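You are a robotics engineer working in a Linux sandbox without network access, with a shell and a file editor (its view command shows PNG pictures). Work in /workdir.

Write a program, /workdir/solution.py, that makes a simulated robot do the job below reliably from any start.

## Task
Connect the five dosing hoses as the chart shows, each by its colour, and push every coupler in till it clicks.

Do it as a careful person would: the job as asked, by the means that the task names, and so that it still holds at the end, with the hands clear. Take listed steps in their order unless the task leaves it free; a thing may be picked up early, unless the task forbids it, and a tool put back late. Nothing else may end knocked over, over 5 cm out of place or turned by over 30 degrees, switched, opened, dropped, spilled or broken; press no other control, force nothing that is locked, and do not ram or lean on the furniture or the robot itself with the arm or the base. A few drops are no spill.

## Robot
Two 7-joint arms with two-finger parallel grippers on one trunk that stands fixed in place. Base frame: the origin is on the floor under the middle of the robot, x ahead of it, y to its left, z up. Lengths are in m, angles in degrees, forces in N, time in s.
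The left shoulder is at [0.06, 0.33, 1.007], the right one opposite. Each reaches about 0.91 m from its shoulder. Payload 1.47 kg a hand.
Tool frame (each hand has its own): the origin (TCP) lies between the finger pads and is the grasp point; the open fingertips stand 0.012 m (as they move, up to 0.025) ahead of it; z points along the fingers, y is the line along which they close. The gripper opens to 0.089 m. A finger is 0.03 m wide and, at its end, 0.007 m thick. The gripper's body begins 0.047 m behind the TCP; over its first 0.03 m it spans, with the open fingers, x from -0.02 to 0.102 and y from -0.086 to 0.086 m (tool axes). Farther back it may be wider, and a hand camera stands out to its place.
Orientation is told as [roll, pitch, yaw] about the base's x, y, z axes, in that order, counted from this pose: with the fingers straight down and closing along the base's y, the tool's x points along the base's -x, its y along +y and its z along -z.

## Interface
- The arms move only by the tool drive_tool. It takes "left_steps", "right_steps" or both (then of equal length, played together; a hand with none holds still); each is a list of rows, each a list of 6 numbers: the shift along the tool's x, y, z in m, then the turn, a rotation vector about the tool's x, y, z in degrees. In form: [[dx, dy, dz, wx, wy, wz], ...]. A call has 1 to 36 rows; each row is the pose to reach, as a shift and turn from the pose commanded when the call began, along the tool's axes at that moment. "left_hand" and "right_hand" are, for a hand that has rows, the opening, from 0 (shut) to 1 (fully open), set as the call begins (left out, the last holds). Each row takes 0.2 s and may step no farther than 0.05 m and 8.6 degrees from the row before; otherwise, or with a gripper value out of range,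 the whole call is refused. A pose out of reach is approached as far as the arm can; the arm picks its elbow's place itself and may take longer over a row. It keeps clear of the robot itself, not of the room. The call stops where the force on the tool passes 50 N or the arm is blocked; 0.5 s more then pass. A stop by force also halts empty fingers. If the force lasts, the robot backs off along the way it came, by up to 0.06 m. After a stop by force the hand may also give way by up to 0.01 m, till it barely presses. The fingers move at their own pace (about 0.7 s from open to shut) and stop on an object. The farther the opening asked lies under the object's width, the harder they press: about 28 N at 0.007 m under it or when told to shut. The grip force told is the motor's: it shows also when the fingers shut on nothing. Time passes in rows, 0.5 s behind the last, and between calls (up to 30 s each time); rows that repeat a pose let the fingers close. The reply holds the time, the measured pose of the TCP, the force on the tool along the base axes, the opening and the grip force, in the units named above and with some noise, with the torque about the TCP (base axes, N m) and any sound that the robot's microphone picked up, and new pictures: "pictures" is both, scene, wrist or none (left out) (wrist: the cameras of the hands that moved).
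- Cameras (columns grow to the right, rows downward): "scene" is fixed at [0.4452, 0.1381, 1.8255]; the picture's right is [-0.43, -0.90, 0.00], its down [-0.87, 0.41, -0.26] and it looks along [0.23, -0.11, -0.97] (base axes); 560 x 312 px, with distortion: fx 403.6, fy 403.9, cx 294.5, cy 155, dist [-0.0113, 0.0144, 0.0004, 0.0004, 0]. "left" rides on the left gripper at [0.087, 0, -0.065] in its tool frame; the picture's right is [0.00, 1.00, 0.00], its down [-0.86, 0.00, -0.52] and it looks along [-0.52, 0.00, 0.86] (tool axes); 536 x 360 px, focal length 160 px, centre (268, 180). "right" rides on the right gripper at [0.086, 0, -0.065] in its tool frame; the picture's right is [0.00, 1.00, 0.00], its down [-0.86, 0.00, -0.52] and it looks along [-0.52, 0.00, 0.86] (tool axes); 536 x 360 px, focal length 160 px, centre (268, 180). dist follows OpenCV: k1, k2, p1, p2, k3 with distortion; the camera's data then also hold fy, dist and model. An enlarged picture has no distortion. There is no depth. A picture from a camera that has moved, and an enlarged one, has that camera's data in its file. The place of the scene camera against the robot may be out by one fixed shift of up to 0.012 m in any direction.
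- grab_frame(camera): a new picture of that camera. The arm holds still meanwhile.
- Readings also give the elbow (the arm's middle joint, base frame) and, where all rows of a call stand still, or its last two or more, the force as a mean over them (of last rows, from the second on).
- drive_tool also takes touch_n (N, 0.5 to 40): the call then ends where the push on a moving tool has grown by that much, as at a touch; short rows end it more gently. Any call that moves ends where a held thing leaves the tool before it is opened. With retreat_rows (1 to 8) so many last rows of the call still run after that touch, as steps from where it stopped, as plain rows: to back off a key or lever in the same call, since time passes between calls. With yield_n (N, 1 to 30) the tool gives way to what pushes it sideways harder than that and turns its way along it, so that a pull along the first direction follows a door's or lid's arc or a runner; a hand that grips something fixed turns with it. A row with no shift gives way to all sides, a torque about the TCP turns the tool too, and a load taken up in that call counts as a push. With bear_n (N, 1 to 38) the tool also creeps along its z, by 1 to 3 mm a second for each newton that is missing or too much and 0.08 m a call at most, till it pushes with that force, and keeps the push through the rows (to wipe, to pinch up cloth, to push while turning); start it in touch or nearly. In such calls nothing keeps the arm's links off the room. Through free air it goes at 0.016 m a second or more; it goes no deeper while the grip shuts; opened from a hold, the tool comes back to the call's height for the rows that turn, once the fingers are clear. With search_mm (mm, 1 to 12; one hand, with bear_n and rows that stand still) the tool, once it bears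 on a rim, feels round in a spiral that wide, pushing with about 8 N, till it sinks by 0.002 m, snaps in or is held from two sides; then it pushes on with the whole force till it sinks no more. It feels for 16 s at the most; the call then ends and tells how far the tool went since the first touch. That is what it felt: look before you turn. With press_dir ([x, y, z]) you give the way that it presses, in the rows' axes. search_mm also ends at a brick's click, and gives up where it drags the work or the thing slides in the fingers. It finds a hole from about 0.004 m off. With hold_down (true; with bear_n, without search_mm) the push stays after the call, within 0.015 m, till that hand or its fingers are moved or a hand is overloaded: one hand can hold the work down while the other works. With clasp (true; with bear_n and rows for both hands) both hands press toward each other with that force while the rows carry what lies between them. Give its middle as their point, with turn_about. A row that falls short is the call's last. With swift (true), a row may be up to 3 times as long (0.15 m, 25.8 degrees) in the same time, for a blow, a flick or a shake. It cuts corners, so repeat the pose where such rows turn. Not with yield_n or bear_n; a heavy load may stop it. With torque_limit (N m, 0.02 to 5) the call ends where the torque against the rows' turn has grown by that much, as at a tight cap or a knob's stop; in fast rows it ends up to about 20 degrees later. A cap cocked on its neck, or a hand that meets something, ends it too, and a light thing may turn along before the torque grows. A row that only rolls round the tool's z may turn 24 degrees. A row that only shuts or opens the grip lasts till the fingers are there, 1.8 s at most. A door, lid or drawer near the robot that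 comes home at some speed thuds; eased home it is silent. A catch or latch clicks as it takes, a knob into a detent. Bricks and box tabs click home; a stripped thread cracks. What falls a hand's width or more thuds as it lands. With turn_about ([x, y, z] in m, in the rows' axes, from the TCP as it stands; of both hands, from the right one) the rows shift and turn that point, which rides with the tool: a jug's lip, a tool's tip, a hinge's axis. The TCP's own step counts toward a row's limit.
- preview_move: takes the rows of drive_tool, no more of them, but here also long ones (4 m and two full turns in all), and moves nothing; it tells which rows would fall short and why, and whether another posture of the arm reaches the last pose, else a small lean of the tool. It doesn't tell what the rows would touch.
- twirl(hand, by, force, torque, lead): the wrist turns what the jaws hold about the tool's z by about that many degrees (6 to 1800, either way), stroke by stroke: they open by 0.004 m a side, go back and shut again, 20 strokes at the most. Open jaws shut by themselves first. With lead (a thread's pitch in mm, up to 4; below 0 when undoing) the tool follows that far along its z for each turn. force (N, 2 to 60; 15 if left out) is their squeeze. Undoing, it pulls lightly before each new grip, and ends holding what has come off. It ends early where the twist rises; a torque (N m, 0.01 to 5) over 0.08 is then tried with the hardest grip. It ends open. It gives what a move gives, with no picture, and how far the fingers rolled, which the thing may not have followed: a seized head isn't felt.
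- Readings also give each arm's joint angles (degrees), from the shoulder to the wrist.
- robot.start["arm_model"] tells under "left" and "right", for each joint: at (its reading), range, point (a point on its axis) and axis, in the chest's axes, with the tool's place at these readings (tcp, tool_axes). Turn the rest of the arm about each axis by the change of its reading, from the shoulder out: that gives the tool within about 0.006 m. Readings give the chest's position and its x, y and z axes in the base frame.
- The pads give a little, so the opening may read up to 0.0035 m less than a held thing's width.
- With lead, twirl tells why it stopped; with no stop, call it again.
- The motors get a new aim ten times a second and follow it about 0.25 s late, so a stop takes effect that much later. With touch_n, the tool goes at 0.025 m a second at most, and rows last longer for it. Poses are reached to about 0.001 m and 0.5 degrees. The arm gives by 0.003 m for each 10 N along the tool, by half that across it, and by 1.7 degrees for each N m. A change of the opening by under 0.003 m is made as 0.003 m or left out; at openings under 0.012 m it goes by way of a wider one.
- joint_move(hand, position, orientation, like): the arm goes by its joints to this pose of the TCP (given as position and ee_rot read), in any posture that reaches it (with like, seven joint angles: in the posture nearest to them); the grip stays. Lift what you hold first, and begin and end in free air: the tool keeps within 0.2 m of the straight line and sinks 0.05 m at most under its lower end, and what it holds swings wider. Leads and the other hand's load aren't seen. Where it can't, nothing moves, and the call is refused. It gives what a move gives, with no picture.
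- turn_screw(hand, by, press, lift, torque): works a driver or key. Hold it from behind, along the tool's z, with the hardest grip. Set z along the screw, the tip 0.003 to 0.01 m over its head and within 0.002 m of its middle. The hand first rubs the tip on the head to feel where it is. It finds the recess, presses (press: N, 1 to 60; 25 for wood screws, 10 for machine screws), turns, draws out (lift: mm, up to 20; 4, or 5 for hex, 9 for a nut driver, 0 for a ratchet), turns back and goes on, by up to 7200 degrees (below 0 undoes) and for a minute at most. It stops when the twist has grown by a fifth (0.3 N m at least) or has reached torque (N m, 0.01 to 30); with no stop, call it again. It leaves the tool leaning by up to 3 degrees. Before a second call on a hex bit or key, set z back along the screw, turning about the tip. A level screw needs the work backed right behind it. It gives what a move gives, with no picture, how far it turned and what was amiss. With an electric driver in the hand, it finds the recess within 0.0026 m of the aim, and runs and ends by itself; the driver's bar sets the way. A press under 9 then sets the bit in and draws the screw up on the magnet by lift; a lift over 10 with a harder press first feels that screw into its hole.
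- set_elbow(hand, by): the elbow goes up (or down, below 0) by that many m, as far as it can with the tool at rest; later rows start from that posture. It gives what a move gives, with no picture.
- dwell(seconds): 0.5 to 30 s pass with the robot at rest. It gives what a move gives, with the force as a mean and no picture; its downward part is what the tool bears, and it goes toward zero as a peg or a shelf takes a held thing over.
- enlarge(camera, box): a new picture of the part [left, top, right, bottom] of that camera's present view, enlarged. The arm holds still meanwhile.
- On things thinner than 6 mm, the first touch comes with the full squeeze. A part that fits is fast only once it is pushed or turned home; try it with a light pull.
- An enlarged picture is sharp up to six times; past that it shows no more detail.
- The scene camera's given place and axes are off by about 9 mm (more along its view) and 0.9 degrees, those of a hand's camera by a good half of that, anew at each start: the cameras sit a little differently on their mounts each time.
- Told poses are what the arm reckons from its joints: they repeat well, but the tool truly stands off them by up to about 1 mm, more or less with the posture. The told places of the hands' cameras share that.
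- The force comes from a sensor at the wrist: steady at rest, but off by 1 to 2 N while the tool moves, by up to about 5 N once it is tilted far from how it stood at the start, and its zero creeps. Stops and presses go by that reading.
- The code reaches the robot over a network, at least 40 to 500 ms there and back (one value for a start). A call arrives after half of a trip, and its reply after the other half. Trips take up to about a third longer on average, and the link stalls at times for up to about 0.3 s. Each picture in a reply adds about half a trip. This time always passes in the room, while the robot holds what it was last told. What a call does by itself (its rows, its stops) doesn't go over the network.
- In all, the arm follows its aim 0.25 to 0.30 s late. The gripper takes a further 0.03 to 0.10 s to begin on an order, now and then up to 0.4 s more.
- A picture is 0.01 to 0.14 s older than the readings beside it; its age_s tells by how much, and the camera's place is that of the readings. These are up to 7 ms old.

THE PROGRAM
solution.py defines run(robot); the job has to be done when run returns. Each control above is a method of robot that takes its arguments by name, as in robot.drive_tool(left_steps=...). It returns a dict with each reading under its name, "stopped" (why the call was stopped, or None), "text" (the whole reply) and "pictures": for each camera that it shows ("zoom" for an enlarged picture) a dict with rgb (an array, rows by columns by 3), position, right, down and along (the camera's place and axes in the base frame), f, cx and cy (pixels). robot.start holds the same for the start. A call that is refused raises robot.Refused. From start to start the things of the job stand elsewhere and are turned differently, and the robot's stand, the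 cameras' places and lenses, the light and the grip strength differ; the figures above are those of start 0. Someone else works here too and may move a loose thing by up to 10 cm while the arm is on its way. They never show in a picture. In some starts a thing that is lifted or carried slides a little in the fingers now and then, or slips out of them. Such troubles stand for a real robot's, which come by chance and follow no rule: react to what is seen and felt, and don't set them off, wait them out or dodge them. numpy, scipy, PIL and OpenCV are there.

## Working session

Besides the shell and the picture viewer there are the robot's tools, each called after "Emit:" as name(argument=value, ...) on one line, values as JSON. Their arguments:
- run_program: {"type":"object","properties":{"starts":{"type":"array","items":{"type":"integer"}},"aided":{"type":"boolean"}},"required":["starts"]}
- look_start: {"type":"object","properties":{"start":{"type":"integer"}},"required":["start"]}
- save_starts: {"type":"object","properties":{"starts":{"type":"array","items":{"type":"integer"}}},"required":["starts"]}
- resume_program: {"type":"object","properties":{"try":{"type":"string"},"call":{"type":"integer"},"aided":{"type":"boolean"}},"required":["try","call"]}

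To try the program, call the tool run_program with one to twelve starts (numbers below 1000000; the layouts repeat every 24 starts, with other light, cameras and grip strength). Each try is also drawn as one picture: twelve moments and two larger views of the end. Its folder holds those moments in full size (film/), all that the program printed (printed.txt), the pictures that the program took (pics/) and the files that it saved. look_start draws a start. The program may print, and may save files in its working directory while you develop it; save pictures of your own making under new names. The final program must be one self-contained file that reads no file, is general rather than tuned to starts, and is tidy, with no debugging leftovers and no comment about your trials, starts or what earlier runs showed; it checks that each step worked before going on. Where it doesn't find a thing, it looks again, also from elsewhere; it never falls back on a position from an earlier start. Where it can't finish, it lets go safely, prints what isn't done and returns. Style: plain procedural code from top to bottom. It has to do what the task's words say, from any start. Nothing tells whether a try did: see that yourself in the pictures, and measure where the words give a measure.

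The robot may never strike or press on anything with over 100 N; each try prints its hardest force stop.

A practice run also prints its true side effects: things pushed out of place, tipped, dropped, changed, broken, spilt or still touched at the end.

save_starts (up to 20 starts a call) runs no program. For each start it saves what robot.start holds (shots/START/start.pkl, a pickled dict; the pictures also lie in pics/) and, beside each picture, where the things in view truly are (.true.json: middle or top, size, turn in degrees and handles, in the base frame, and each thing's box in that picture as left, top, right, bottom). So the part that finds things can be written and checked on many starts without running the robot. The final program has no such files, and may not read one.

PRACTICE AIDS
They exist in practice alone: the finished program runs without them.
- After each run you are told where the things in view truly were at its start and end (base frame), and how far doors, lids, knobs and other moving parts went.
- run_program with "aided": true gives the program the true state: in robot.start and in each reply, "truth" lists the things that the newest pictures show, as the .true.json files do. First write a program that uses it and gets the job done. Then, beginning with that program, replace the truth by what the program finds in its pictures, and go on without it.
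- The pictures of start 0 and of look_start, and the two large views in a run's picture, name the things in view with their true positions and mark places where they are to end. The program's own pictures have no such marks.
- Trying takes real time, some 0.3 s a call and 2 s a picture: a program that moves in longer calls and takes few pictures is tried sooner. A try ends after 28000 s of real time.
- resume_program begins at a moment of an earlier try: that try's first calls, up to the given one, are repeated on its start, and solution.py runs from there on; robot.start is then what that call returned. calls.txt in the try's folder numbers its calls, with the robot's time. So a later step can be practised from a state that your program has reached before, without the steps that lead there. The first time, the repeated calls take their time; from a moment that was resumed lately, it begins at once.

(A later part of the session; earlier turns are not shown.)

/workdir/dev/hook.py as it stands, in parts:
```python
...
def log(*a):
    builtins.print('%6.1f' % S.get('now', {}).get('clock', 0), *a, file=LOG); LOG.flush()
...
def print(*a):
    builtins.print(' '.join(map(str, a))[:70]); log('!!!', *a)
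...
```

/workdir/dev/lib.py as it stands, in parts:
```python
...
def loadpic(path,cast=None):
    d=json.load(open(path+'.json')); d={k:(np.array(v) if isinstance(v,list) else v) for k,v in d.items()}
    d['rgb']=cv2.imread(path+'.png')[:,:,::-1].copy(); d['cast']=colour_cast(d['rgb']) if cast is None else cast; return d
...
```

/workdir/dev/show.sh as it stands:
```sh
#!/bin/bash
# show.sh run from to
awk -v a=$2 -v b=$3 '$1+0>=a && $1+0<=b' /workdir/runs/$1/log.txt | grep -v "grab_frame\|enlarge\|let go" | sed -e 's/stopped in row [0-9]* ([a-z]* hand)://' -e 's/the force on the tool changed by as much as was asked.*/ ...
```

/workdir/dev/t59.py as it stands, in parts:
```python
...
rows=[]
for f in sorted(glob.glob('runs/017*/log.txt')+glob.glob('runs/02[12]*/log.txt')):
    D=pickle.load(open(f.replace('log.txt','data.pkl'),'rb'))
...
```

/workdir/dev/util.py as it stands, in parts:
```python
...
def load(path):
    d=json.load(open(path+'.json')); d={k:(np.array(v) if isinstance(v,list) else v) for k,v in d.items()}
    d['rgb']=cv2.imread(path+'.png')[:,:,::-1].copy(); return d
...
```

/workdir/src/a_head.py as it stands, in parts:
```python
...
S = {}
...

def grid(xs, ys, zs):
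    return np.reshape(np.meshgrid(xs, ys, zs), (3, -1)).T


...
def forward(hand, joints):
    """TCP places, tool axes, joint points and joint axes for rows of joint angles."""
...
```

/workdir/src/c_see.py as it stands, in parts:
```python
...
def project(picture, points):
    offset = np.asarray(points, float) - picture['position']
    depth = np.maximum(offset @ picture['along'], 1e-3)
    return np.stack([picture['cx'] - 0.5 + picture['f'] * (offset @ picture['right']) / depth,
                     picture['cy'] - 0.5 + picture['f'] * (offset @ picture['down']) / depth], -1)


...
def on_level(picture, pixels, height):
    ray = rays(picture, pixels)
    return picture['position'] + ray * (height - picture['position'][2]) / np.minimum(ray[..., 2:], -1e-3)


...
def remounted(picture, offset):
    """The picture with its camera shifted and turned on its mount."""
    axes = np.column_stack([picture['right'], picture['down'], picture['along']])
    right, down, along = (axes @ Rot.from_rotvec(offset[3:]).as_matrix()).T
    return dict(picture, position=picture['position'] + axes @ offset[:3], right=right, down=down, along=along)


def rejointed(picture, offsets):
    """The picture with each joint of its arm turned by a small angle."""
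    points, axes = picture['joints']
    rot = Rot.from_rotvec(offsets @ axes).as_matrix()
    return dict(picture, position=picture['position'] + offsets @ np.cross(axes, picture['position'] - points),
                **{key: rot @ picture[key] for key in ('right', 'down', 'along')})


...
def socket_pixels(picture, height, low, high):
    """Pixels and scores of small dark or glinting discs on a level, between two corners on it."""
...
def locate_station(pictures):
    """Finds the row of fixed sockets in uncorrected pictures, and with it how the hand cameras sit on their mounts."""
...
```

```bash
cd /workdir; grep -h " survey " runs/01[6-9]*/log.txt runs/02*/log.txt | python3 -c "
import sys,re,numpy as np
np.set_printoptions(precision=1,suppress=True,linewidth=200)
A=[]
for l in sys.stdin:
    m=re.findall(r'array\(\[(.*?)\]\)',l)
    v=np.array([[float(x) for x in k.split(',')] for k in m[:2]])
    A.append(v)
A=np.array(A)*1000
for a in A[-30:]: print(a[0],a[1])
ok=np.abs(A).max((1,2))<30
print(len(A),ok.sum(),A[ok].std(0),np.abs(A[ok]).max(0))
"; ls dev/*.py | xargs grep -l locate_station
```

```text
[ 0.8 -1.7 -5.2  1.6 -5.  -2.7] [-3.6 -6.9 -6.3  9.7  0.3  1.5]
[-0.5 -0.4 14.6 -2.1 -5.8 -1.6] [ 0.5 -4.9 -6.7 -7.5 -8.3 -0.8]
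[-2.9  0.9 -1.8  1.1 -4.5  6.6] [ 4.9 -0.5  1.1 -2.6  2.2 11.5]
[ 0.8  7.1  2.3 -0.3  2.8  0.2] [-0.7 -0.1 -0.7  4.3  4.9  0.6]
[ 6.4  3.1 -1.1 -7.  -1.4  3.6] [-4.9 -3.3 -4.4  0.3  5.4 -0.1]
[-2.4 -0.3 -7.3  7.9 10.3 -8.9] [ 0.6  2.1 -4.7 -2.8 -3.3  4.8]
[ 0.5  7.   2.1 -0.5  3.7  0.5] [-0.6  0.2 -0.9  4.8  6.   1.8]
[ 2.6 -2.4 -6.   1.1  2.7  5.2] [ 4.6 -2.4 10.7  2.4  6.5 -5. ]
[ 0.3  3.3  3.9 -6.1 -3.7 -4.1] [ 0.4  2.5 12.2  1.5  7.5  2.4]
[-1.2 -1.7 -5.5 -5.4  0.2 -5.9] [ 2.2 -3.8  2.2 -2.9 -4.1  0.9]
[-5.1  1.4  5.4  5.6  3.3  2.2] [-3.8  1.7  7.4 -4.7 -4.9 -2.6]
[-2.3 -0.5 -7.1  8.  10.1 -8.9] [ 0.7  2.2 -5.  -2.9 -3.5  5.2]
[ 3.9  1.8  6.2 -4.6  2.6  4.6] [-0.8  0.7 -4.1 -1.   3.5  1.3]
[-0.3  8.6  2.1 -2.4  0.9  3.3] [ 0.1  1.5 -0.9 -5.2 -2.5 -3. ]
[-0.7 -4.6  5.7  0.6 -8.8  5.6] [-2.2 -0.3  5.8 -2.3 -4.   0.4]
[ 0.7 -1.8 -5.4  1.7 -4.9 -2.8] [-3.7 -6.9 -6.3 10.1  0.5  1.5]
[-0.4 -0.4 14.4 -2.4 -5.9 -1.1] [ 0.4 -5.2 -7.  -8.  -8.1 -0.9]
[-3.4  1.1 -1.5  2.1 -3.   6.6] [ 4.8 -0.2  1.1 -1.7  2.6 11.3]
[-1.9  1.7  0.9  4.5 -5.3  1.3] [  4.7  -1.3   2.2  -4.3 -10.5   1.8]
[-2.9  3.4 -4.7 -3.4  1.5 -4.9] [-2.1 -1.3  4.9  5.5  3.4 -3.6]
[-3.4  0.1 10.4 -5.8 16.8 -8. ] [-2.1  0.6  1.4  6.8 -6.5 -0.2]
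[-2.9 -1.1  6.3  0.9 -1.2 -2.6] [-2.8  1.1 -2.1  1.6  6.8  1.1]
[ 3.7 -2.9 -4.8 -4.9 -3.4 -0.8] [ 5.9 -4.1  1.4 -1.5 -1.3 -1.3]
[-0.5 -2.3  1.4 -1.9 -1.8  3.6] [ -0.5   0.5   2.7  -3.4   4.7 -12.2]
[ 1.  -1.5  4.7  7.4 -2.1  1.5] [ 1.   0.4 12.6  0.7  5.   5.6]
[ 0.1 -2.   3.5  1.3 -0.9  7. ] [ 1.6 -0.2 -6.5  7.4  1.3  1. ]
[-2.5  5.4  3.1 -4.6  8.  -4.6] [ 0.6 -4.2 -7.1 -0.6 -6.4 -5.1]
[-21.3  18.7  20.2  72.8  63.   11.7] [ 1.5  4.5 -5.8 -3.2 -1.5  4. ]
[-1.9 -0.6  1.5  5.5  3.  -7.7] [-4.9  2.1  2.3  6.5  2.2 -4.3]
[-2.5  3.1  6.9  2.2 -1.9  6.4] [-4.5  1.5 -6.1 -7.4  6.7 -0.2]
56 55 [[2.9 3.1 5.9 4.5 5.3 4.5]
 [3.3 2.8 6.3 5.1 5.2 4.1]] [[ 6.4  8.6 14.6 12.8 16.8  9.1]
 [ 8.6  6.9 18.  13.3 12.2 12.2]]
dev/t10.py
dev/t6.py
dev/t7.py
```

```bash
cd /workdir; sed -i 's/def grid(/def lattice(/; s/= grid(/= lattice(/' src/a_head.py src/e_act.py; cat dev/fake.py | head -30; cat > dev/cal.py <<'EOF'
exec(open('/workdir/dev/lib.py').read())
import re
ST=pickle.load(open('/workdir/shots/0/start.pkl','rb'))
def survey_pics(run):
    S.clear(); S.update(arm_model=ST['arm_model'],chest=np.array(ST['chest position']),sockets=np.full((10,3),np.nan),plugged={})
    L=open(f'/workdir/runs/{run}/log.txt').read().split('\n')
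    files=sorted(f for f in glob.glob(f'/workdir/runs/{run}/pics/*.json') if not f.split('/')[-1].startswith('000') and 'zoom' not in f and 'true' not in f)
    pics=[];q=None
    for l in L:
        m=re.search(r'#\d+ (drive|joint) (\w) .*?\] \[(.*?)\]',l)
        if m: q=np.array(m.group(3).split(),float); h={'l':'left','r':'right'}[m.group(2)]
        if 'grab_frame' in l:
            p=loadpic(files[len(pics)][:-5]); p['hand']=h; assert h in files[len(pics)]
            p['joints']=[part[0] for part in forward(h,q)[2:]]; pics.append(p)
        if ' survey ' in l: break
    return pics
EOF
cat > dev/t61.py <<'EOF'
exec(open('/workdir/dev/cal.py').read())
P=survey_pics('023_start67'); print([p['hand'][0] for p in P])
P=P[:4]+P[5:9]
print(locate_station(P[:4]),S['foot'],S['mount'])
foot=S['foot'].copy(); socks=S['sockets'][2:].copy()
print(locate_station(P),S['foot'],S['mount'])
ims=[]
for p in P[4:]:
    im=cv2.resize(p['rgb'][:,:,::-1],None,fx=1.5,fy=1.5)
    sp=socket_pixels(p,0.8,(0.6,-0.7),(0.9,0.45))
    for x,y,s in sp: cv2.circle(im,(int(x*1.5),int(y*1.5)),5,(0,0,255),1)
    for s in socks:
        x,y=project(p,s); cv2.drawMarker(im,(int(x*1.5),int(y*1.5)),(0,255,0),cv2.MARKER_CROSS,5)
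        g=on_level(p,sp[:,:2],s[2])-s; k=np.linalg.norm(g,axis=1).argmin(); print(np.round(g[k,:2]*1000),end=' ')
    print()
    ims.append(im)
grid(ims,2,'v/cal67.png')
EOF
python3 dev/t61.py
```

```text
# a kinematic stand-in for the robot, to check motion planning offline
class Fake:
    class Refused(Exception): pass
    def __init__(s, st=0):
        s.start=pickle.load(open(f'/workdir/shots/{st}/start.pkl','rb')); s.verbose=True
    def reply(s,h,q):
        p,R=forward(h,q)[:2]
        r={h+'_position':p[0].tolist(),h+'_ee_rot':Rot.from_matrix(R[0]@TOOL_DOWN).as_euler('xyz',degrees=True).tolist(),h+'_joint angles':list(q),'stopped':None,'text':''}
        return r
    def joint_move(s,hand,position,orientation,like):
        if s.verbose: print('   jm',hand,np.round(position,3),np.round(like).astype(int),'room %.3f'%arm_clearance(hand,np.linspace(S['now'][hand+'_joint angles'],like,15),S['now'][hand+'_finger_gap']).min())
        s.hops=getattr(s,'hops',0)+1
        return s.reply(hand,like)
    def drive_tool(s,**kw):
        h='left' if 'left_steps' in kw else 'right'; row=np.array(kw[h+'_steps'][-1]); p,R=tool_pose(h)
        q,st=inverse(h,p+R@row[:3],R@Rot.from_rotvec(row[3:],degrees=True).as_matrix())
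        if s.verbose: print('   dr',h,np.round(p+R@row[:3],3),np.round(q[0]).astype(int),st)
        r=s.reply(h,q[0])
        if h+'_hand' in kw: r[h+'_finger_gap']=max(0.0185,kw[h+'_hand']*0.089)
        return r
def setup(st=0,dy=0.0):
    begin(Fake(st)); S['foot']=np.array([0.73,-0.415+dy,0.74]); S['sockets'][2:]=S['foot']+FIXED_SOCKETS
    S['sockets'][:2]=[[0.758,0.404+dy,0.896],[0.72,0.258+dy,0.896]]
    S['chart']={'yellow': [0, 2], 'blue': [1, 4], 'red': [3, 6], 'purple': [5, 7], 'green': [8, 9]}
['r', 'r', 'r', 'r', 'r', 'l', 'l', 'l', 'l', 'l', 'l', 'l', 'l', 'l', 'l', 'l', 'l']
True [ 0.7292 -0.4158  0.7406] {'left': array([ 0.,  0., -0., -0.,  0., -0.]), 'right': array([ 0.0014,  0.0046, -0.006 , -0.003 , -0.0014,  0.0034])}
True [ 0.7299 -0.4161  0.7415] {'left': array([-0.0213,  0.0187,  0.0202,  0.0728,  0.063 ,  0.0117]), 'right': array([ 0.0015,  0.0045, -0.0058, -0.0032, -0.0015,  0.004 ])}
[ 2. -1.] [ 2. -6.] [  1. -11.] [  1. -15.] [11. 87.] [ 11. 140.] [ 11. 193.] [ -3. 294.] 
[12.  3.] [11. -1.] [11. -7.] [11. 65.] [-96.  18.] [-96.  71.] [-96. 124.] [-94. 248.] 
[  2. -78.] [ 2. -6.] [  2. -12.] [  2. -17.] [  1. -22.] [  0. -26.] [ 0. 27.] [-2. 93.] 
[-2.  5.] [-3.  1.] [-3. -4.] [-4. -8.] [ -6. -12.] [ -6. -14.] [-6. 39.] [-20. 162.] 
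```

View /workdir/v/cal67.png

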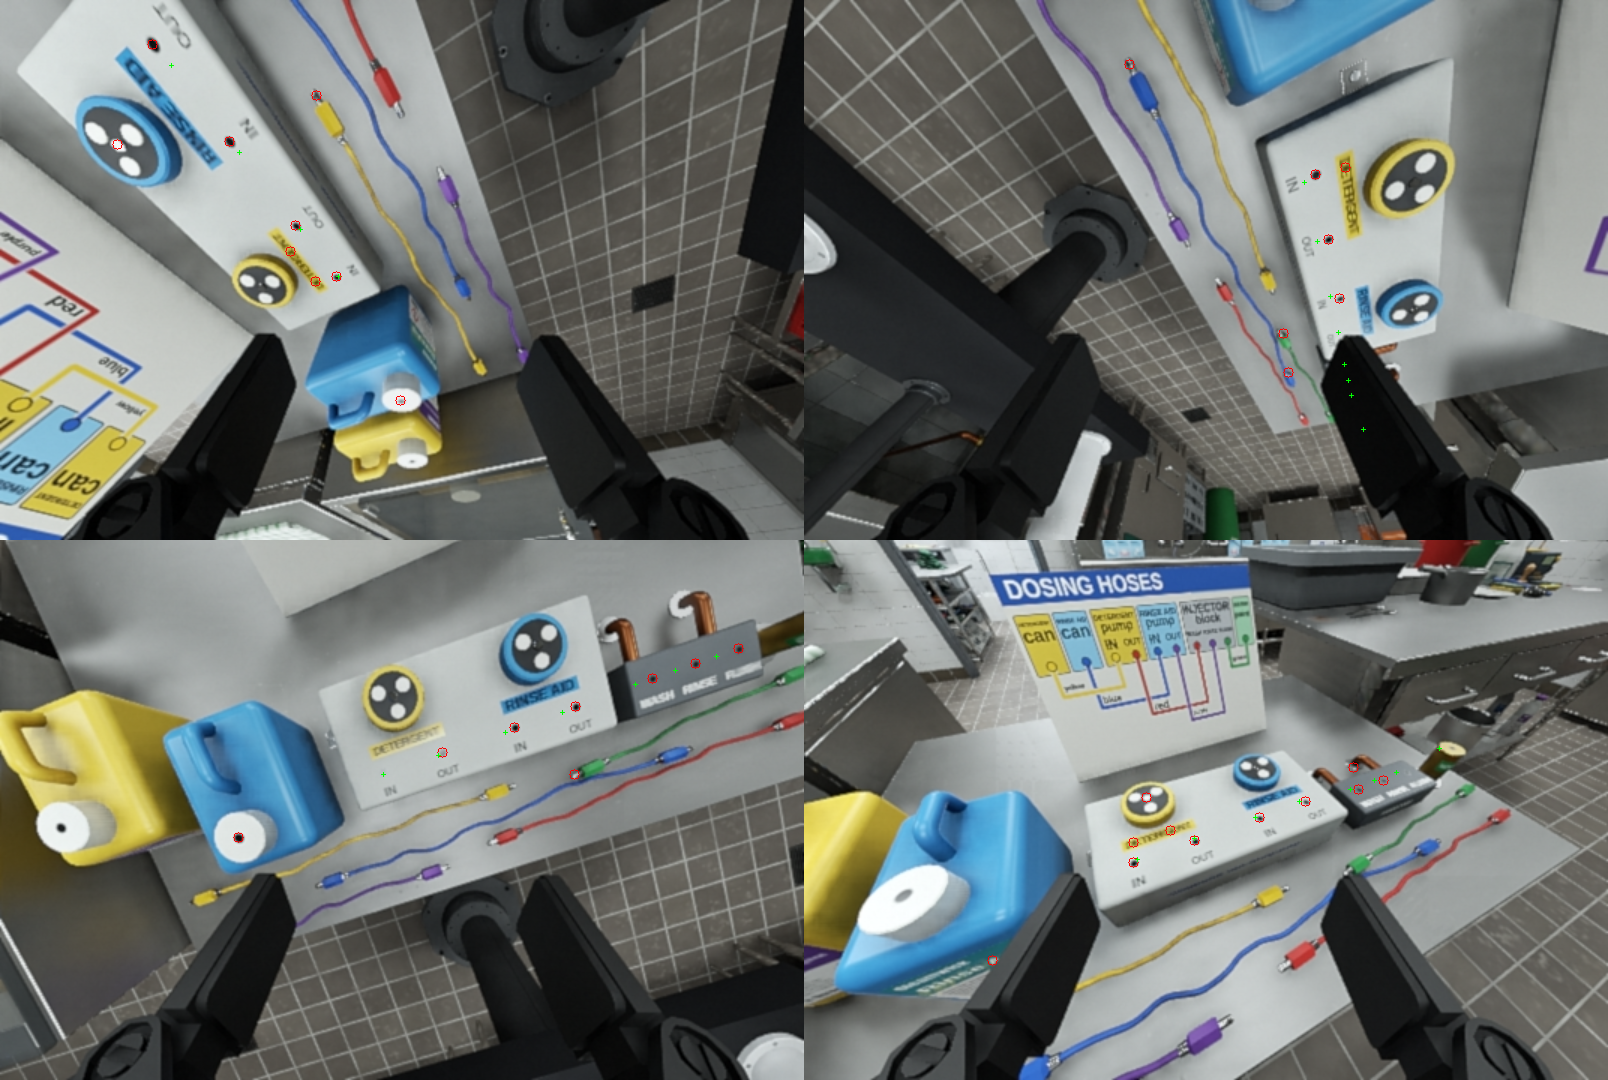

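```bash
cd /workdir; cat > dev/t62.py <<'EOF'
exec(open('/workdir/dev/cal.py').read())
P=survey_pics('023_start67'); P=P[:4]+P[5:9]
_ls=least_squares
def least_squares(f,x,**k):
    r=_ls(f,x,**k); res=f(r.x); n=(len(res)-27)//2
    print('nfev',r.nfev,'status',r.status,'cost %.1f'%r.cost,'n',n,np.round(r.x[4:10]*1000,1)); print(np.round(np.linalg.norm(res[:2*n].reshape(-1,2),axis=1),0).astype(int).tolist())
    return r
locate_station(P)
def least_squares(f,x,**k):
    k['max_nfev']=400
    r=_ls(f,x,**k); res=f(r.x); n=(len(res)-27)//2
    print('nfev',r.nfev,'status',r.status,'cost %.1f'%r.cost,'n',n,np.round(r.x[4:10]*1000,1)); print(np.round(np.linalg.norm(res[:2*n].reshape(-1,2),axis=1),0).astype(int).tolist())
    return r
locate_station(P)
EOF
python3 dev/t62.py
```

```text
nfev 35 status 2 cost 55.5 n 32 [-24.3  13.4  20.1  47.9  72.9   6.5]
[0, 0, 0, 0, 0, 0, 0, 0, 0, 0, 0, 0, 0, 1, 0, 0, 0, 2, 0, 0, 0, 0, 6, 1, 8, 1, 4, 3, 1, 3, 2, 4]
nfev 10 status 2 cost 70.3 n 34 [-22.   17.9  20.   69.5  64.5  11.3]
[0, 0, 0, 0, 0, 0, 0, 0, 0, 0, 0, 0, 0, 1, 0, 0, 0, 2, 0, 0, 0, 0, 11, 6, 1, 7, 2, 1, 1, 4, 1, 3, 2, 3]
nfev 5 status 2 cost 57.7 n 33 [-21.3  18.7  20.2  72.8  63.   11.7]
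[0, 0, 0, 0, 0, 0, 0, 0, 0, 0, 0, 0, 0, 1, 0, 1, 0, 2, 0, 0, 0, 0, 7, 0, 7, 2, 1, 0, 4, 1, 2, 2, 3]
nfev 35 status 2 cost 55.5 n 32 [-24.3  13.4  20.1  47.9  72.9   6.5]
[0, 0, 0, 0, 0, 0, 0, 0, 0, 0, 0, 0, 0, 1, 0, 0, 0, 2, 0, 0, 0, 0, 6, 1, 8, 1, 4, 3, 1, 3, 2, 4]
nfev 10 status 2 cost 70.3 n 34 [-22.   17.9  20.   69.5  64.5  11.3]
[0, 0, 0, 0, 0, 0, 0, 0, 0, 0, 0, 0, 0, 1, 0, 0, 0, 2, 0, 0, 0, 0, 11, 6, 1, 7, 2, 1, 1, 4, 1, 3, 2, 3]
nfev 5 status 2 cost 57.7 n 33 [-21.3  18.7  20.2  72.8  63.   11.7]
[0, 0, 0, 0, 0, 0, 0, 0, 0, 0, 0, 0, 0, 1, 0, 1, 0, 2, 0, 0, 0, 0, 7, 0, 7, 2, 1, 0, 4, 1, 2, 2, 3]
```

```bash
cd /workdir; cat runs/023_start67/pics/022_left.json; echo; cat runs/023_start67/pics/000_left.json; echo; cat runs/023_start67/pics/000_right.json; echo; cat runs/023_start67/pics/000_scene.json; echo; for f in runs/*/pics/000_left.json runs/*/pics/000_right.json shots/*/pics/*left.json shots/*/pics/*right.json; do python3 -c "
import json,sys
d=json.load(open('$f')); print(round(d['f']),d['cx'],d['cy'],d.get('model'),d.get('dist'), '$f' if d.get('dist') else '')"; done | sort | uniq -c
```

```text
{"position": [0.5793, 0.0185, 1.0647], "right": [-0.883, 0.4693, 0.0015], "down": [0.4034, 0.7574, 0.5132], "along": [0.2398, 0.4538, -0.8583], "f": 159.8, "cx": 268.0, "cy": 180.0, "age_s": 0.05}
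{"position": [0.3232, 0.2152, 1.1642], "right": [0.0005, 1.0, 0.0001], "down": [0.8561, -0.0005, 0.5166], "along": [0.5166, -0.0001, -0.8561], "f": 159.8, "cx": 268.0, "cy": 180.0, "age_s": 0.052}
{"position": [0.2809, -0.135, 1.1779], "right": [0.0008, 1.0, -0.0005], "down": [0.8563, -0.0004, 0.5164], "along": [0.5164, -0.0008, -0.8563], "f": 159.8, "cx": 268.0, "cy": 180.0, "age_s": 0.029}
{"position": [0.3244, -0.8394, 1.2133], "right": [0.9208, -0.39, 0.0], "down": [-0.1618, -0.3821, -0.9098], "along": [0.3548, 0.8378, -0.4149], "f": 355.4, "cx": 294.5, "cy": 155.0, "fy": 355.8, "dist": [-0.0113, 0.0144, 0.0004, 0.0004, 0], "model": "radial", "age_s": 0.098}
    184 160 268.0 180.0 None None 
```

```bash
cd /workdir; cat > dev/t63.py <<'EOF'
exec(open('/workdir/dev/cal.py').read())
P=survey_pics('023_start67'); locate_station(P[:4]); socks=S['sockets'][2:].copy()
L=P[5:]
spots=[socket_pixels(p,0.8,(0.6,-0.7),(0.9,0.45))[:,:2] for p in L]
def views(v,use):
    return [rejointed(remounted(dict(p,f=p['f']*(1+v[6]*use[0])),v[:6]),v[7:14]*use[1]) for p in L]
for name,use,v0 in (('mount',(0,0),[0,0,0.016,0,0,0,0]),('mount+f',(1,0),[0,0,0,0,0,0,0.06]),('mount+joints',(0,1),[0,0,0.016,0,0,0,0]),('all',(1,1),[0,0,0.016,0,0,0,0])):
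    v=np.r_[v0,np.zeros(7)]
    for tol in (0.018,0.012,0.008):
        V=views(v,use); sights=[]
        for k,i in np.ndindex(len(V),8):
            g=np.linalg.norm(on_level(V[k],spots[k],socks[i,2])-socks[i],axis=1)
            if len(g) and g.min()<tol: sights.append((k,i,spots[k][g.argmin()]))
        def f(v):
            V=views(v,use); return np.r_[np.ravel([(project(V[k],socks[i])-px)/0.3 for k,i,px in sights]),v/0.1]
        r=least_squares(f,v,loss='soft_l1',x_scale=0.001); v=r.x
    res=np.linalg.norm(f(v)[:2*len(sights)].reshape(-1,2),axis=1)
    print(name,len(sights),'cost %.1f'%r.cost,np.round(v*1000,1)); print([(s[0],int(round(x))) for s,x in zip(sights,res)])
EOF
python3 dev/t63.py
```

```text
mount 45 cost 25.9 [-1.4 -0.4 17.1 -3.4 -1.6 -6.1  0.   0.   0.   0.   0.   0.   0.   0. ]
[(0, 1), (0, 1), (0, 1), (0, 1), (1, 4), (1, 3), (1, 2), (2, 1), (2, 0), (2, 0), (2, 0), (2, 0), (2, 0), (3, 3), (3, 2), (3, 2), (3, 1), (3, 2), (3, 1), (4, 1), (4, 1), (4, 0), (4, 1), (5, 1), (5, 1), (5, 1), (5, 1), (6, 2), (6, 1), (6, 1), (6, 1), (6, 1), (7, 0), (7, 1), (7, 1), (8, 0), (8, 0), (8, 1), (9, 1), (9, 0), (9, 1), (9, 1), (9, 1), (11, 0), (11, 0)]
mount+f 45 cost 25.8 [-1.4 -0.4 17.3 -3.4 -1.7 -6.1 -0.8  0.   0.   0.   0.   0.   0.   0. ]
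[(0, 1), (0, 1), (0, 1), (0, 1), (1, 4), (1, 3), (1, 2), (2, 1), (2, 0), (2, 0), (2, 0), (2, 0), (2, 0), (3, 3), (3, 2), (3, 2), (3, 1), (3, 2), (3, 1), (4, 1), (4, 1), (4, 0), (4, 1), (5, 1), (5, 1), (5, 1), (5, 1), (6, 2), (6, 1), (6, 1), (6, 1), (6, 1), (7, 0), (7, 1), (7, 1), (8, 0), (8, 0), (8, 1), (9, 1), (9, 0), (9, 1), (9, 1), (9, 1), (11, 0), (11, 0)]
mount+joints 45 cost 4.9 [ -3.4  -0.7  18.7  -4.6   9.3 -25.2  -0.    3.3  -2.1  -1.9   1.2   0.7  -0.5 -19.9]
[(0, 0), (0, 0), (0, 0), (0, 0), (1, 0), (1, 0), (1, 0), (2, 1), (2, 0), (2, 0), (2, 0), (2, 0), (2, 1), (3, 1), (3, 0), (3, 0), (3, 0), (3, 0), (3, 0), (4, 0), (4, 0), (4, 1), (4, 1), (5, 0), (5, 0), (5, 1), (5, 1), (6, 1), (6, 1), (6, 1), (6, 1), (6, 1), (7, 0), (7, 0), (7, 0), (8, 0), (8, 0), (8, 0), (9, 0), (9, 0), (9, 0), (9, 0), (9, 0), (11, 0), (11, 0)]
all 45 cost 4.8 [ -3.5  -0.7  18.3  -4.7   9.6 -24.8   2.3   3.3  -2.2  -2.    1.6   0.8  -1.  -19.5]
[(0, 0), (0, 0), (0, 0), (0, 0), (1, 0), (1, 0), (1, 0), (2, 1), (2, 0), (2, 0), (2, 0), (2, 0), (2, 1), (3, 0), (3, 0), (3, 0), (3, 0), (3, 0), (3, 0), (4, 0), (4, 0), (4, 1), (4, 1), (5, 0), (5, 0), (5, 1), (5, 1), (6, 1), (6, 1), (6, 1), (6, 1), (6, 1), (7, 0), (7, 0), (7, 0), (8, 0), (8, 0), (8, 0), (9, 0), (9, 0), (9, 0), (9, 0), (9, 0), (11, 0), (11, 0)]
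```

```bash
cd /workdir; grep -L " survey " runs/017*/log.txt runs/02[1-9]*/log.txt; sed -i "s|glob.glob('/workdir/runs/02\[1-9\]\*/log.txt'))\]|glob.glob('/workdir/runs/02[1-9]*/log.txt')) if ' survey ' in open(f).read()]|" dev/t64.py; timeout 570 python3 dev/t64.py 1 2
```

```text
runs/017_start4/log.txt
023_start67 True True t 2.8 foot [ 0.7289 -0.4155  0.7405] diff [74.9  0.4]
023_start70 True True t 2.5 foot [ 0.731  -0.415   0.7398] diff [0.2 0.2]
38 38 refused [('023_start59', False, False, nan, None, np.float64(5.1))] wrong []
[0.4   0.6   1.184 1.4  ]
```

```bash
cd /workdir; timeout 575 python3 dev/t64.py 7 2; grep "!!!" runs/017_start4/log.txt | head -3
```

```text
023_start67 True True t 3.0 foot [ 0.7289 -0.4155  0.7405] diff [74.9  0.4]
023_start70 True True t 2.6 foot [ 0.731  -0.415   0.7398] diff [0.2 0.2]
38 266 refused [('021_start4', False, False, nan, None, np.float64(4.2)), ('022_start47', False, False, nan, None, np.float64(3.2)), ('022_start47', False, False, nan, None, np.float64(3.1)), ('023_start69', True, False, nan, np.float64(0.8), np.float64(5.1))] wrong []
[0.4   0.9   1.239 1.6  ]
  24.8 !!! Stopped: the chart could not be read
  28.5 !!! Not fully connected: yellow, blue, red, purple, green.
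```

```bash
cd /workdir; grep -n "!!!" runs/023_start{48,50,60,64,65,70}/log.txt | grep -v "All five" | cut -c1-260; python3 dev/t59.py >/dev/null; sed -i "s|glob.glob('runs/017\*/log.txt')+glob.glob('runs/02\[12\]\*/log.txt')|glob.glob('runs/02[3-9]*/log.txt')|" dev/t59.py; python3 dev/t59.py; grep -c "push 32" runs/023*/log.txt | tr '\n' ' '
```

```text
runs/023_start48/log.txt:198: 220.0 !!! yellow hose: the left hand met something: stopped in row 8 (left hand): the held thing left the tool; the commanded pose is now the measured one
runs/023_start48/log.txt:328: 352.1 !!! blue hose: the left hand met something: stopped in row 7 (left hand): the held thing left the tool; the commanded pose is now the measured one
runs/023_start50/log.txt:249: 299.0 !!! blue hose: the blue coupler has slid in the fingers
runs/023_start60/log.txt:336: 348.4 !!! red hose: the left arm met something: stopped (left hand): the held thing left the tool; the commanded pose is now the measured one
runs/023_start64/log.txt:68:  83.8 !!! green hose: the green coupler has slid in the fingers
runs/023_start64/log.txt:232: 249.7 !!! yellow hose: the fingers met something beside the yellow coupler
runs/023_start65/log.txt:461: 540.6 !!! purple hose: the coupler did not come up with the fingers
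runs/023_start70/log.txt:271: 295.1 !!! blue hose: the blue coupler is not between the fingers
Counter({0: 116})
[]
[ 7.3   11.5   13.675 14.7   15.325 16.225 19.9  ]
runs/023_start48/log.txt:0 runs/023_start49/log.txt:1 runs/023_start50/log.txt:1 runs/023_start53/log.txt:1 runs/023_start59/log.txt:1 runs/023_start60/log.txt:2 runs/023_start61/log.txt:4 runs/023_start64/log.txt:1 runs/023_start65/log.txt:1 runs/023_start67/log.txt:0 runs/023_start69/log.txt:2 runs/023_start70/log.txt:2 
```

```bash
cd /workdir; dev/show.sh 023_start48 205 222 | cut -c1-170; echo; dev/show.sh 023_start48 338 353| cut -c1-170; echo; dev/show.sh 023_start60 330 349| cut -c1-170; echo;  dev/show.sh 023_start65 520 541| cut -c1-170; echo;  dev/show.sh 023_start70 280 296| cut -c1-170
```

```text
 205.6 refit moved [0. 0.8 0.8] turned 0.8 edges 36 match 0.73 err [0.5 0.3 0.1] tilt 48/48
 205.6 #137 drive l [0.6357, 0.119, 0.788] [ 31 46 -2 126 23 -53 48] F [0.3, 0.4, -0.2] gap 0.0228 
 206.9 #138 drive l {'touch_n': 3} [0.6572, 0.115, 0.7767] [ 29 50 -2 120 22 -51 48] F [-0.1, 0.3, -0.1] gap 0.0228 
 209.4 #139 drive l {'left_hand': 0.0} [0.6571, 0.115, 0.7766] [ 29 50 -2 120 22 -51 48] F [0.2, 0.4, -0.4] gap 0.0164 
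 210.6 #140 drive l {'touch_n': 20} [0.6571, 0.1153, 0.8069] [ 30 44 -2 123 23 -48 47] F [0.4, 0.5, -0.5] gap 0.0164 
 212.8 held [-0.0074 0.0004 0.023 ] lean 17.8 moved [ 1.1 0.4 -0.3] short 0.0052 edges 27 match 0.50 err [-0. 0.7 1.8] tilt 49/49
 212.8 #142 drive l [0.6378, 0.1903, 0.8643] [ 34 37 -15 136 14 -58 24] F [0.5, 0.3, -0.4] gap 0.0 the held thing left the tool; the commanded pose is now the measured o 
 216.1 #143 drive l {'left_hand': 0.0} [0.6377, 0.1903, 0.8644] [ 34 37 -15 136 14 -58 24] F [0.6, 0.5, -0.3] gap 0.0 
 217.2 #144 drive l {'left_hand': 0.34} [0.6377, 0.1902, 0.8644] [ 34 37 -15 136 14 -58 24] F [0.6, 0.5, -0.2] gap 0.03 
 218.6 #145 drive l [0.6006, 0.1933, 0.8845] [ 36 30 -14 144 16 -60 22] F [0.4, 0.5, -0.2] gap 0.03 
 220.0 !!! yellow hose: the left hand met something: the held thing left the tool; the commanded pose is now the measured one
 220.0 === END yellow [0, 8, 9] [[0.627, 0.432, 0.748], [0.656, 0.186, 0.748]]
 220.0 #146 joint l [0.4864, 0.1164, 0.848] [ 30 2 -3 148 3 3 -2] dq 3 F [0.5, 0.6, 0.0] gap 0.03 

 338.6 #225 drive l {'left_hand': 0.0} [0.6613, 0.0325, 0.8632] [ 34 46 -8 119 2 -57 5] F [0.4, 0.6, 0.3] gap 0.0052 
 339.7 putting down RuntimeError: the left hand met something: the held thing left the tool; the commanded pose is now the measured one
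 339.7 #226 drive l [0.636, 0.032, 0.9192] [ 36 34 -8 127 4 -53 3] F [0.4, 0.4, -0.3] gap 0.0052 
 342.2 #227 joint l [0.6245, -0.0341, 0.8605] [ 37 30 -4 110 1 6 53] dq 0 F [0.5, 0.3, -0.3] gap 0.0052 
 344.4 #228 joint l [0.6151, -0.0972, 0.8029] [ 38 59 -1 55 0 66 102] dq 0 F [1.3, 3.5, 1.4] gap 0.0052 
 346.4 #229 drive l {'touch_n': 3} [0.617, -0.0935, 0.7824] [ 38 60 -1 56 0 64 102] F [1.4, 4.1, 2.0] gap 0.0052 TOUCH
 349.0 #230 drive l {'left_hand': 0.34} [0.6166, -0.0935, 0.7821] [ 38 60 -1 56 0 64 102] F [0.3, 0.5, 0.0] gap 0.0304 
 350.6 #231 drive l [0.6154, -0.0963, 0.8275] [ 38 57 -1 54 1 68 102] F [0.3, 0.5, -0.2] gap 0.0304 
 352.1 put down at [ 0.6102 -0.107 0.7536]
 352.1 !!! blue hose: the left hand met something: the held thing left the tool; the commanded pose is now the measured one
 352.1 === END blue [0, 1, 2, 8, 9] [[0.601, 0.323, 0.748], [0.61, -0.107, 0.754]]
 352.1 #232 joint l [0.498, 0.2114, 0.9435] [ 17 2 -2 118 0 65 51] dq 1 F [0.4, 0.4, 0.0] gap 0.0304 

 331.2 #224 joint l [0.5769, 0.0813, 0.8176] [ 30 33 -2 96 -10 56 -56] dq 0 F [-0.2, -0.7, -0.5] gap 0.0232 
 333.1 refit moved [ 0.3 -0.2 -0.5] turned 0.5 edges 34 match 0.90 err [ 0.3 -0.4 0. ] tilt 90/90
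 333.1 #226 drive l [0.5769, 0.087, 0.7895] [ 29 35 -2 98 -10 52 -56] F [-0.4, -0.3, -0.2] gap 0.0232 
 334.3 #227 drive l {'touch_n': 3} [0.5776, 0.0907, 0.7674] [ 29 37 -2 98 -10 49 -56] F [0.0, -0.9, -0.1] gap 0.0232 TOUCH
 336.8 #228 drive l {'left_hand': 0.0} [0.5776, 0.0908, 0.7675] [ 29 37 -2 98 -10 49 -56] F [-0.1, -0.4, 0.0] gap 0.0182 
 338.0 #229 drive l {'touch_n': 20} [0.5777, 0.0902, 0.7977] [ 29 34 -1 98 -10 53 -56] F [-0.4, -0.9, -0.8] gap 0.0182 
 340.1 held [-0.0087 0.0003 0.0217] lean 10.2 moved [-0.4 0.3 0.9] short 0.0063 edges 29 match 0.77 err [-0.5 -0.5 -0.1] tilt 90/90
 340.1 #231 joint l [0.5803, 0.0919, 0.8341] [ 25 19 -1 128 -1 7 -44] dq 0 F [-0.2, -0.8, -0.8] gap 0.0182 
 342.7 #232 joint l [0.5827, 0.0943, 0.8682] [ 30 22 -2 141 9 -38 -33] dq 0 F [-0.4, -0.9, -0.3] gap 0.0 stopped (left hand): the held thing left the tool; the commanded 
 344.6 #233 drive l {'left_hand': 0.0} [0.5826, 0.0944, 0.8682] [ 30 22 -2 141 9 -38 -33] F [-0.3, -0.8, -0.4] gap 0.0 
 345.6 #234 drive l {'left_hand': 0.34} [0.5827, 0.0944, 0.8682] [ 30 22 -2 141 9 -38 -33] F [-0.4, -0.8, -0.5] gap 0.03 
 347.0 #235 drive l [0.5523, 0.1059, 0.8972] [ 32 13 -2 149 12 -36 -34] F [-0.1, -1.0, -0.3] gap 0.03 
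 348.4 !!! red hose: the left arm met something: stopped (left hand): the held thing left the tool; the commanded pose is now the measured one
 348.4 === END red [0, 1, 2, 4, 8, 9] [[0.596, 0.094, 0.748], [0.573, -0.32, 0.751]]
 348.4 #236 joint l [0.4255, 0.0238, 0.8487] [ 49 2 -9 148 3 4 -2] dq 9 F [-0.3, -0.9, -0.7] gap 0.03 

 522.0 spots purple 2 [[0.616, -0.014, 0.762], [0.659, -0.085, 0.825]]
 522.0 measure purple [ 0.615 -0.0128 0.7592] [-0.37 0.68 -0.63] edges 30 match 0.84 err [ 1. -4.8 0.2] tilt 51/50
 522.0 leans left {8: 0.78, 10: 0.49, 16: 0.18, 22: 0.39, 28: 0.61}
 522.0 leans right {8: 0.72, 10: 0.34, 16: 0.11, 22: 0.31, 28: 0.52}
 522.0 grip left 0.009 cost 0.52 depth 0.009 lean 16 z [ 0.26 -0.3 -0.92]
 522.0 grip right 0.009 cost 0.37 depth 0.008 lean 16 z [ 0.77 0.32 -0.55]
 522.0 #308 drive r {'right_hand': 0.26} [0.4841, 0.068, 0.9215] [ 42 11 2 119 0 28 0] F [-0.6, -0.2, 0.1] gap 0.0233 
 526.8 #309 joint r [0.5663, -0.0407, 0.8017] [ 36 38 -1 135 13 -50 52] dq 1 F [-0.5, -0.1, 0.4] gap 0.0233 
 529.2 refit moved [ 0.1 0.4 -0.3] turned 0.6 edges 36 match 0.80 err [ 1.1 -4.4 -0. ] tilt 50/50
 529.2 #311 drive r [0.5887, -0.0307, 0.7861] [ 36 43 -1 129 14 -49 52] F [-0.6, 0.1, 0.3] gap 0.0233 
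 530.7 #312 drive r {'touch_n': 3} [0.6064, -0.0234, 0.7724] [ 35 47 -1 124 13 -47 52] F [-0.8, -0.1, 1.0] gap 0.0233 
 533.0 #313 drive r {'right_hand': 0.0} [0.6065, -0.0234, 0.7727] [ 35 47 -1 124 13 -47 52] F [-0.4, 0.3, 0.6] gap 0.0163 
 534.3 #314 drive r {'touch_n': 20} [0.607, -0.0239, 0.8024] [ 35 41 -1 126 14 -44 51] F [-0.6, -0.2, 0.2] gap 0.0 the held thing left the tool; the commanded pose is now
 536.5 #315 drive r {'right_hand': 0.0} [0.607, -0.024, 0.8026] [ 35 41 -1 126 14 -44 51] F [-0.5, -0.2, 0.1] gap 0.0 
 537.6 #316 drive r {'right_hand': 0.34} [0.607, -0.0239, 0.8026] [ 35 41 -1 126 14 -44 51] F [-0.6, -0.2, 0.1] gap 0.03 
 539.1 #317 drive r [0.5759, -0.0367, 0.8295] [ 36 34 -1 135 15 -46 50] F [-0.7, -0.1, 0.2] gap 0.03 
 540.6 !!! purple hose: the coupler did not come up with the fingers
 540.6 === END purple [0, 1, 2, 4, 7, 8, 9] [[0.616, -0.013, 0.748], [0.559, 0.149, 0.748]]
 540.6 #318 joint r [0.4461, -0.0833, 0.8488] [ 34 -1 -1 152 -1 3 1] dq 1 F [-0.6, 0.2, 0.4] gap 0.03 

 280.3 #182 drive l {'left_hand': 0.0} [0.6071, 0.2961, 0.7719] [ 3 31 1 109 -5 40 -81] F [-0.5, -0.3, 2.3] gap 0.0176 
 281.5 #183 drive l {'touch_n': 20} [0.6073, 0.2964, 0.8009] [ 4 28 1 109 -6 44 -81] F [0.4, -0.3, -0.3] gap 0.0092 
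 283.7 #184 drive l {'left_hand': 0.0} [0.6073, 0.2964, 0.8006] [ 4 28 1 109 -6 44 -81] F [0.4, -0.3, -0.3] gap 0.0092 
 284.7 putting down RuntimeError: the blue coupler is not between the fingers
 284.7 #185 drive l [0.6056, 0.297, 0.8566] [ 3 22 2 107 -5 51 -82] F [0.3, -0.3, -0.4] gap 0.0092 
 287.8 #186 joint l [0.613, 0.3363, 0.8655] [ 0 21 1 108 -4 50 -87] dq 0 F [0.3, -0.3, -0.3] gap 0.0092 
 288.7 #187 joint l [0.6553, 0.3763, 0.8012] [ -4 35 0 97 -4 47 -90] dq 0 F [0.4, -0.5, -0.4] gap 0.0092 
 289.8 #188 drive l {'touch_n': 3} [0.6562, 0.3772, 0.7788] [ -4 37 0 97 -4 45 -90] F [0.5, 0.0, 0.3] gap 0.0092 TOUCH
 292.3 #189 drive l {'left_hand': 0.34} [0.6562, 0.3771, 0.7788] [ -4 37 0 97 -4 45 -90] F [0.4, -0.1, 0.0] gap 0.0299 
 293.8 #190 drive l [0.6552, 0.3753, 0.8237] [ -4 33 0 97 -4 50 -90] F [0.4, -0.2, -0.3] gap 0.0299 
 295.1 put down at [0.6559 0.3874 0.7478]
 295.1 !!! blue hose: the blue coupler is not between the fingers
 295.1 === END blue [0, 2, 8, 9] [[0.656, 0.387, 0.748], [0.605, -0.217, 0.749]]
 295.1 #191 joint l [0.3799, 0.5208, 1.0599] [-31 -33 0 136 0 62 0] dq 0 F [0.5, -0.2, 0.0] gap 0.0299 
```

```bash
cd /workdir; cat > dev/t65.py <<'EOF'
import re,glob,sys,numpy as np
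for f in sorted(glob.glob(f'runs/{sys.argv[1]}*/log.txt')):
    E=[np.array(m.split(),float) for l in open(f) if ' refit ' in l for m in re.findall(r'err \[(.*?)\]',l)]
    n=np.linalg.norm(E,axis=1); print(f[5:17],len(E),'median %.1f'%np.median(n),'worst',np.sort(n)[::-1][:3].round(1), 'searches',sum('search_mm' in l for l in open(f)))
EOF
python3 dev/t65.py 023; grep "refit" runs/023_start65/log.txt | cut -c1-120
```

```text
023_start48/ 12 median 1.1 worst [1.6 1.5 1.5] searches 4
023_start49/ 10 median 0.8 worst [1.4 1.3 1.1] searches 4
023_start50/ 11 median 1.2 worst [2.  1.8 1.7] searches 3
023_start53/ 10 median 0.8 worst [1.7 1.2 1.2] searches 7
023_start59/ 13 median 1.1 worst [2.8 2.1 2.1] searches 5
023_start60/ 11 median 1.2 worst [2.1 1.4 1.3] searches 5
023_start61/ 10 median 0.8 worst [1.8 1.3 1.1] searches 0
023_start64/ 13 median 2.5 worst [3.5 3.2 3.2] searches 2
023_start65/ 13 median 1.6 worst [4.5 4.5 4.2] searches 7
023_start67/ 42 median 5.7 worst [12.8 12.6 12.4] searches 3
023_start69/ 11 median 1.1 worst [2.  1.4 1.3] searches 1
023_start70/ 12 median 1.1 worst [1.7 1.6 1.3] searches 3
  63.9   refit moved [ 0.7  2.4 -0.3] turned 0.6 edges 35 match 0.88 err [-0.3 -1.7  0.7] tilt 90/90
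 119.2   refit moved [-0.1 -0.3  0.1] turned 1.7 edges 34 match 0.85 err [ 0.3 -4.2 -0.2] tilt 30/31
 170.6   refit moved [ 0.2  0.7 -0.2] turned 0.3 edges 38 match 0.85 err [-0.6 -0.1  0.8] tilt 90/90
 227.8   refit moved [ 0.2 -0.6  0.7] turned 0.4 edges 39 match 0.70 err [ 0.  -0.5  1.3] tilt 69/69
 289.0   refit moved [-0.1  0.  -0.2] turned 0.3 edges 33 match 0.90 err [-1.   0.2  0.7] tilt 90/90
 323.0   refit moved [ 0.4  0.7 -0.2] turned 1.1 edges 42 match 0.90 err [-0.5  0.5  0.3] tilt 89/87
 368.9   refit moved [ 0.2  0.5 -0.3] turned 1.1 edges 36 match 0.83 err [-0.6 -0.1  0.3] tilt 73/73
 432.5   refit moved [-0.3  1.4 -0.9] turned 0.3 edges 35 match 0.87 err [ 1.6 -2.2 -0.6] tilt 90/90
 494.6   refit moved [-1.8  3.5  0.9] turned 2.3 edges 36 match 0.82 err [-1.2 -0.5  0.9] tilt 45/44
 529.2   refit moved [ 0.1  0.4 -0.3] turned 0.6 edges 36 match 0.80 err [ 1.1 -4.4 -0. ] tilt 50/50
 551.6   refit moved [ 0.4  0.8 -1. ] turned 0.7 edges 39 match 0.79 err [ 1.6 -4.2 -0.5] tilt 51/52
 603.3   refit moved [ 0.8  0.3 -0.3] turned 0.8 edges 34 match 0.91 err [0.3 0.1 0.4] tilt 91/90
 650.4   refit moved [-0.2  0.7 -0.7] turned 1.2 edges 39 match 0.83 err [ 0.4 -3.7 -0.3] tilt 59/59
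```

```bash
cd /workdir; grep " held \[\| socket \| nose \| hole " runs/023_start65/log.txt | cut -c1-140 | head -48
```

```text
  72.5   held [-0.0108  0.001   0.0245] lean 9.4 moved [-2.   1.   1.5] short 0.0088 edges 25 match 0.72 err [ 0.4 -4.3 -0.4] tilt 91/90
  79.3   socket 9 [ 0.7292 -0.3648  0.8105] [0. 0. 0.]
  79.3   held [-0.0081  0.0021  0.0245] lean 10.4 moved [ 2.8  1.2 -0. ] short 0.0062 edges 31 match 0.66 err [-0.5 -4.7  0.1] tilt 14/13
  85.2   nose [ 1.5  0.8 -1.2] tilt 0.1
  95.7   hole [ 0.1 -5.9 -9.5]
 126.8   held [-0.0098  0.0011  0.0235] lean 17.6 moved [-1.2  1.1  1.7] short 0.0076 edges 29 match 0.50 err [ 0.9 -4.  -1.6] tilt 31/31
 132.1   socket 8 [ 0.7293 -0.2778  0.7855] [0. 0. 0.]
 132.1   held [-0.0098  0.0011  0.0229] lean 17.7 moved [ 0.  -0.  -0.6] short 0.0074 edges 31 match 0.57 err [ 0.2 -4.4 -0.7] tilt 0/1
 137.9   nose [ 1.3 -0.1 -1.2] tilt 0.1
 145.8   hole [ -1.3  -4.7 -10.1]
 178.3   held [-0.0107 -0.0005  0.0244] lean 1.8 moved [-2.  -0.5  2.1] short 0.0087 edges 27 match 0.74 err [-0.1 -1.6 -1.2] tilt 91/90
 186.7   socket 2 [0.7259 0.176  0.8105] [ 0.  -0.2 -0. ]
 186.7   held [-0.0092  0.      0.0226] lean 2.9 moved [ 1.5  0.5 -1.8] short 0.0071 edges 30 match 0.61 err [-0.3  0.5 -0. ] tilt 13/13
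 192.5   nose [ 0.5  0.  -1.3] tilt 0.1
 197.1   hole [-0.2  0.2 -8.8]
 235.0   held [-0.0081  0.0002  0.0277] lean 28.1 moved [ 0.1  0.2 -0.3] short 0.0082 edges 23 match 0.51 err [-0.8 -0.6  1.3] tilt 69/69
 239.9   socket 0 [0.7733 0.4431 0.8964] [0.2 0.3 0.2]
 239.9   held [-0.0082 -0.0003  0.0274] lean 28.3 moved [-0.1 -0.5 -0.3] short 0.0081 edges 22 match 0.58 err [-1.   0.3  1.4] tilt 0/1
 245.4   nose [-0.6  0.1 -1.2] tilt 0.3
 257.6   hole [-1.7 -0.6 -8.1]
 296.7   held [-0.0087 -0.0001  0.025 ] lean 0.5 moved [ 0.3 -0.1 -0.2] short 0.0067 edges 33 match 0.69 err [-0.7 -0.2  1.5] tilt 90/90
 330.6   held [-0.009   0.0001  0.0183] lean 5.9 moved [ 0.3  0.1 -0.3] short 0.0064 edges 30 match 0.83 err [0.3 0.5 0.2] tilt 87/88
 338.5   socket 1 [0.7026 0.3191 0.8966] [0.3 0.2 0.4]
 338.5   held [-0.0098 -0.0001  0.0177] lean 5.8 moved [-0.7 -0.2 -0.6] short 0.0071 edges 30 match 0.76 err [-0.5 -0.6  0.6] tilt 12/12
 344.1   nose [ 0.8 -0.2 -2.4] tilt 0.2
 345.8   hole [ 0.1  0.  -4.9]
 376.8   held [-0.0087 -0.0006  0.0185] lean 17.3 moved [-0.3 -0.6  0.2] short 0.0051 edges 29 match 0.74 err [-1.  -0.3  0.3] tilt 72/73
 383.0   socket 4 [0.7256 0.0156 0.8108] [-0.1 -0.6  0.3]
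 383.0   held [-0.0091 -0.0001  0.0181] lean 16.8 moved [-0.4  0.5 -0.4] short 0.0053 edges 28 match 0.73 err [-0.2  0.3  0.5] tilt 0/1
 388.3   nose [ 1.2  0.1 -2.2] tilt 0.4
 390.1   hole [ 0.3  0.5 -7.2]
 439.9   held [-0.0099  0.0011  0.0256] lean 9.7 moved [-0.7  1.1  2.1] short 0.0081 edges 23 match 0.73 err [ 1.6 -3.9 -1.7] tilt 90/90
 447.5   socket 7 [ 0.7294 -0.2248  0.7855] [0. 0. 0.]
 447.5   held [-0.0073  0.0024  0.0246] lean 10.6 moved [ 2.5  1.4 -0.9] short 0.0055 edges 29 match 0.74 err [ 0.9 -4.1 -0.2] tilt 13/12
 453.2   nose [ 2.   0.5 -1.2] tilt 0.1
 464.1   hole [ 0.4 -6.  -9.4]
 502.0   held [-0.0085 -0.0002  0.0236] lean 3.7 moved [ 1.1 -0.2 -0.4] short 0.0064 edges 30 match 0.48 err [-1.3 -1.1  2.1] tilt 45/45
 559.3   held [-0.0101  0.0004  0.0179] lean 16.3 moved [-0.7  0.4  0.4] short 0.0063 edges 27 match 0.53 err [ 1.2 -3.5 -0.4] tilt 52/52
 564.5   socket 5 [ 0.7256 -0.0558  0.8105] [0. 0. 0.]
 564.5   held [-0.0111  0.001   0.0184] lean 16.0 moved [-1.   0.6  0.5] short 0.0075 edges 26 match 0.61 err [ 1.3 -3.4 -1.8] tilt 0/1
 570.0   nose [ 2.2 -0.6 -1.8] tilt 0.7
 577.4   hole [  2.4  -3.8 -10.5]
 611.0   held [-0.0099  0.      0.0224] lean 9.5 moved [-1.1  0.   1.2] short 0.0075 edges 33 match 0.84 err [-0.4  1.7 -0.2] tilt 90/90
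 618.0   socket 3 [0.726  0.1037 0.8106] [ 0.2 -0.5  0. ]
 618.0   held [-0.0094  0.0001  0.0223] lean 10.4 moved [ 0.5  0.1 -0.2] short 0.0070 edges 33 match 0.78 err [ 0.8 -0.7 -0.9] tilt 12/12
 623.7   nose [ 1.6 -0.8 -2.4] tilt 0.4
 625.4   hole [ 1.6 -0.4 -4.8]
 657.7   held [-0.0084  0.0006  0.0165] lean 17.6 moved [ 0.6  0.6 -0.2] short 0.0042 edges 30 match 0.69 err [ 0.8 -3.4  0.3] tilt 58/59
```

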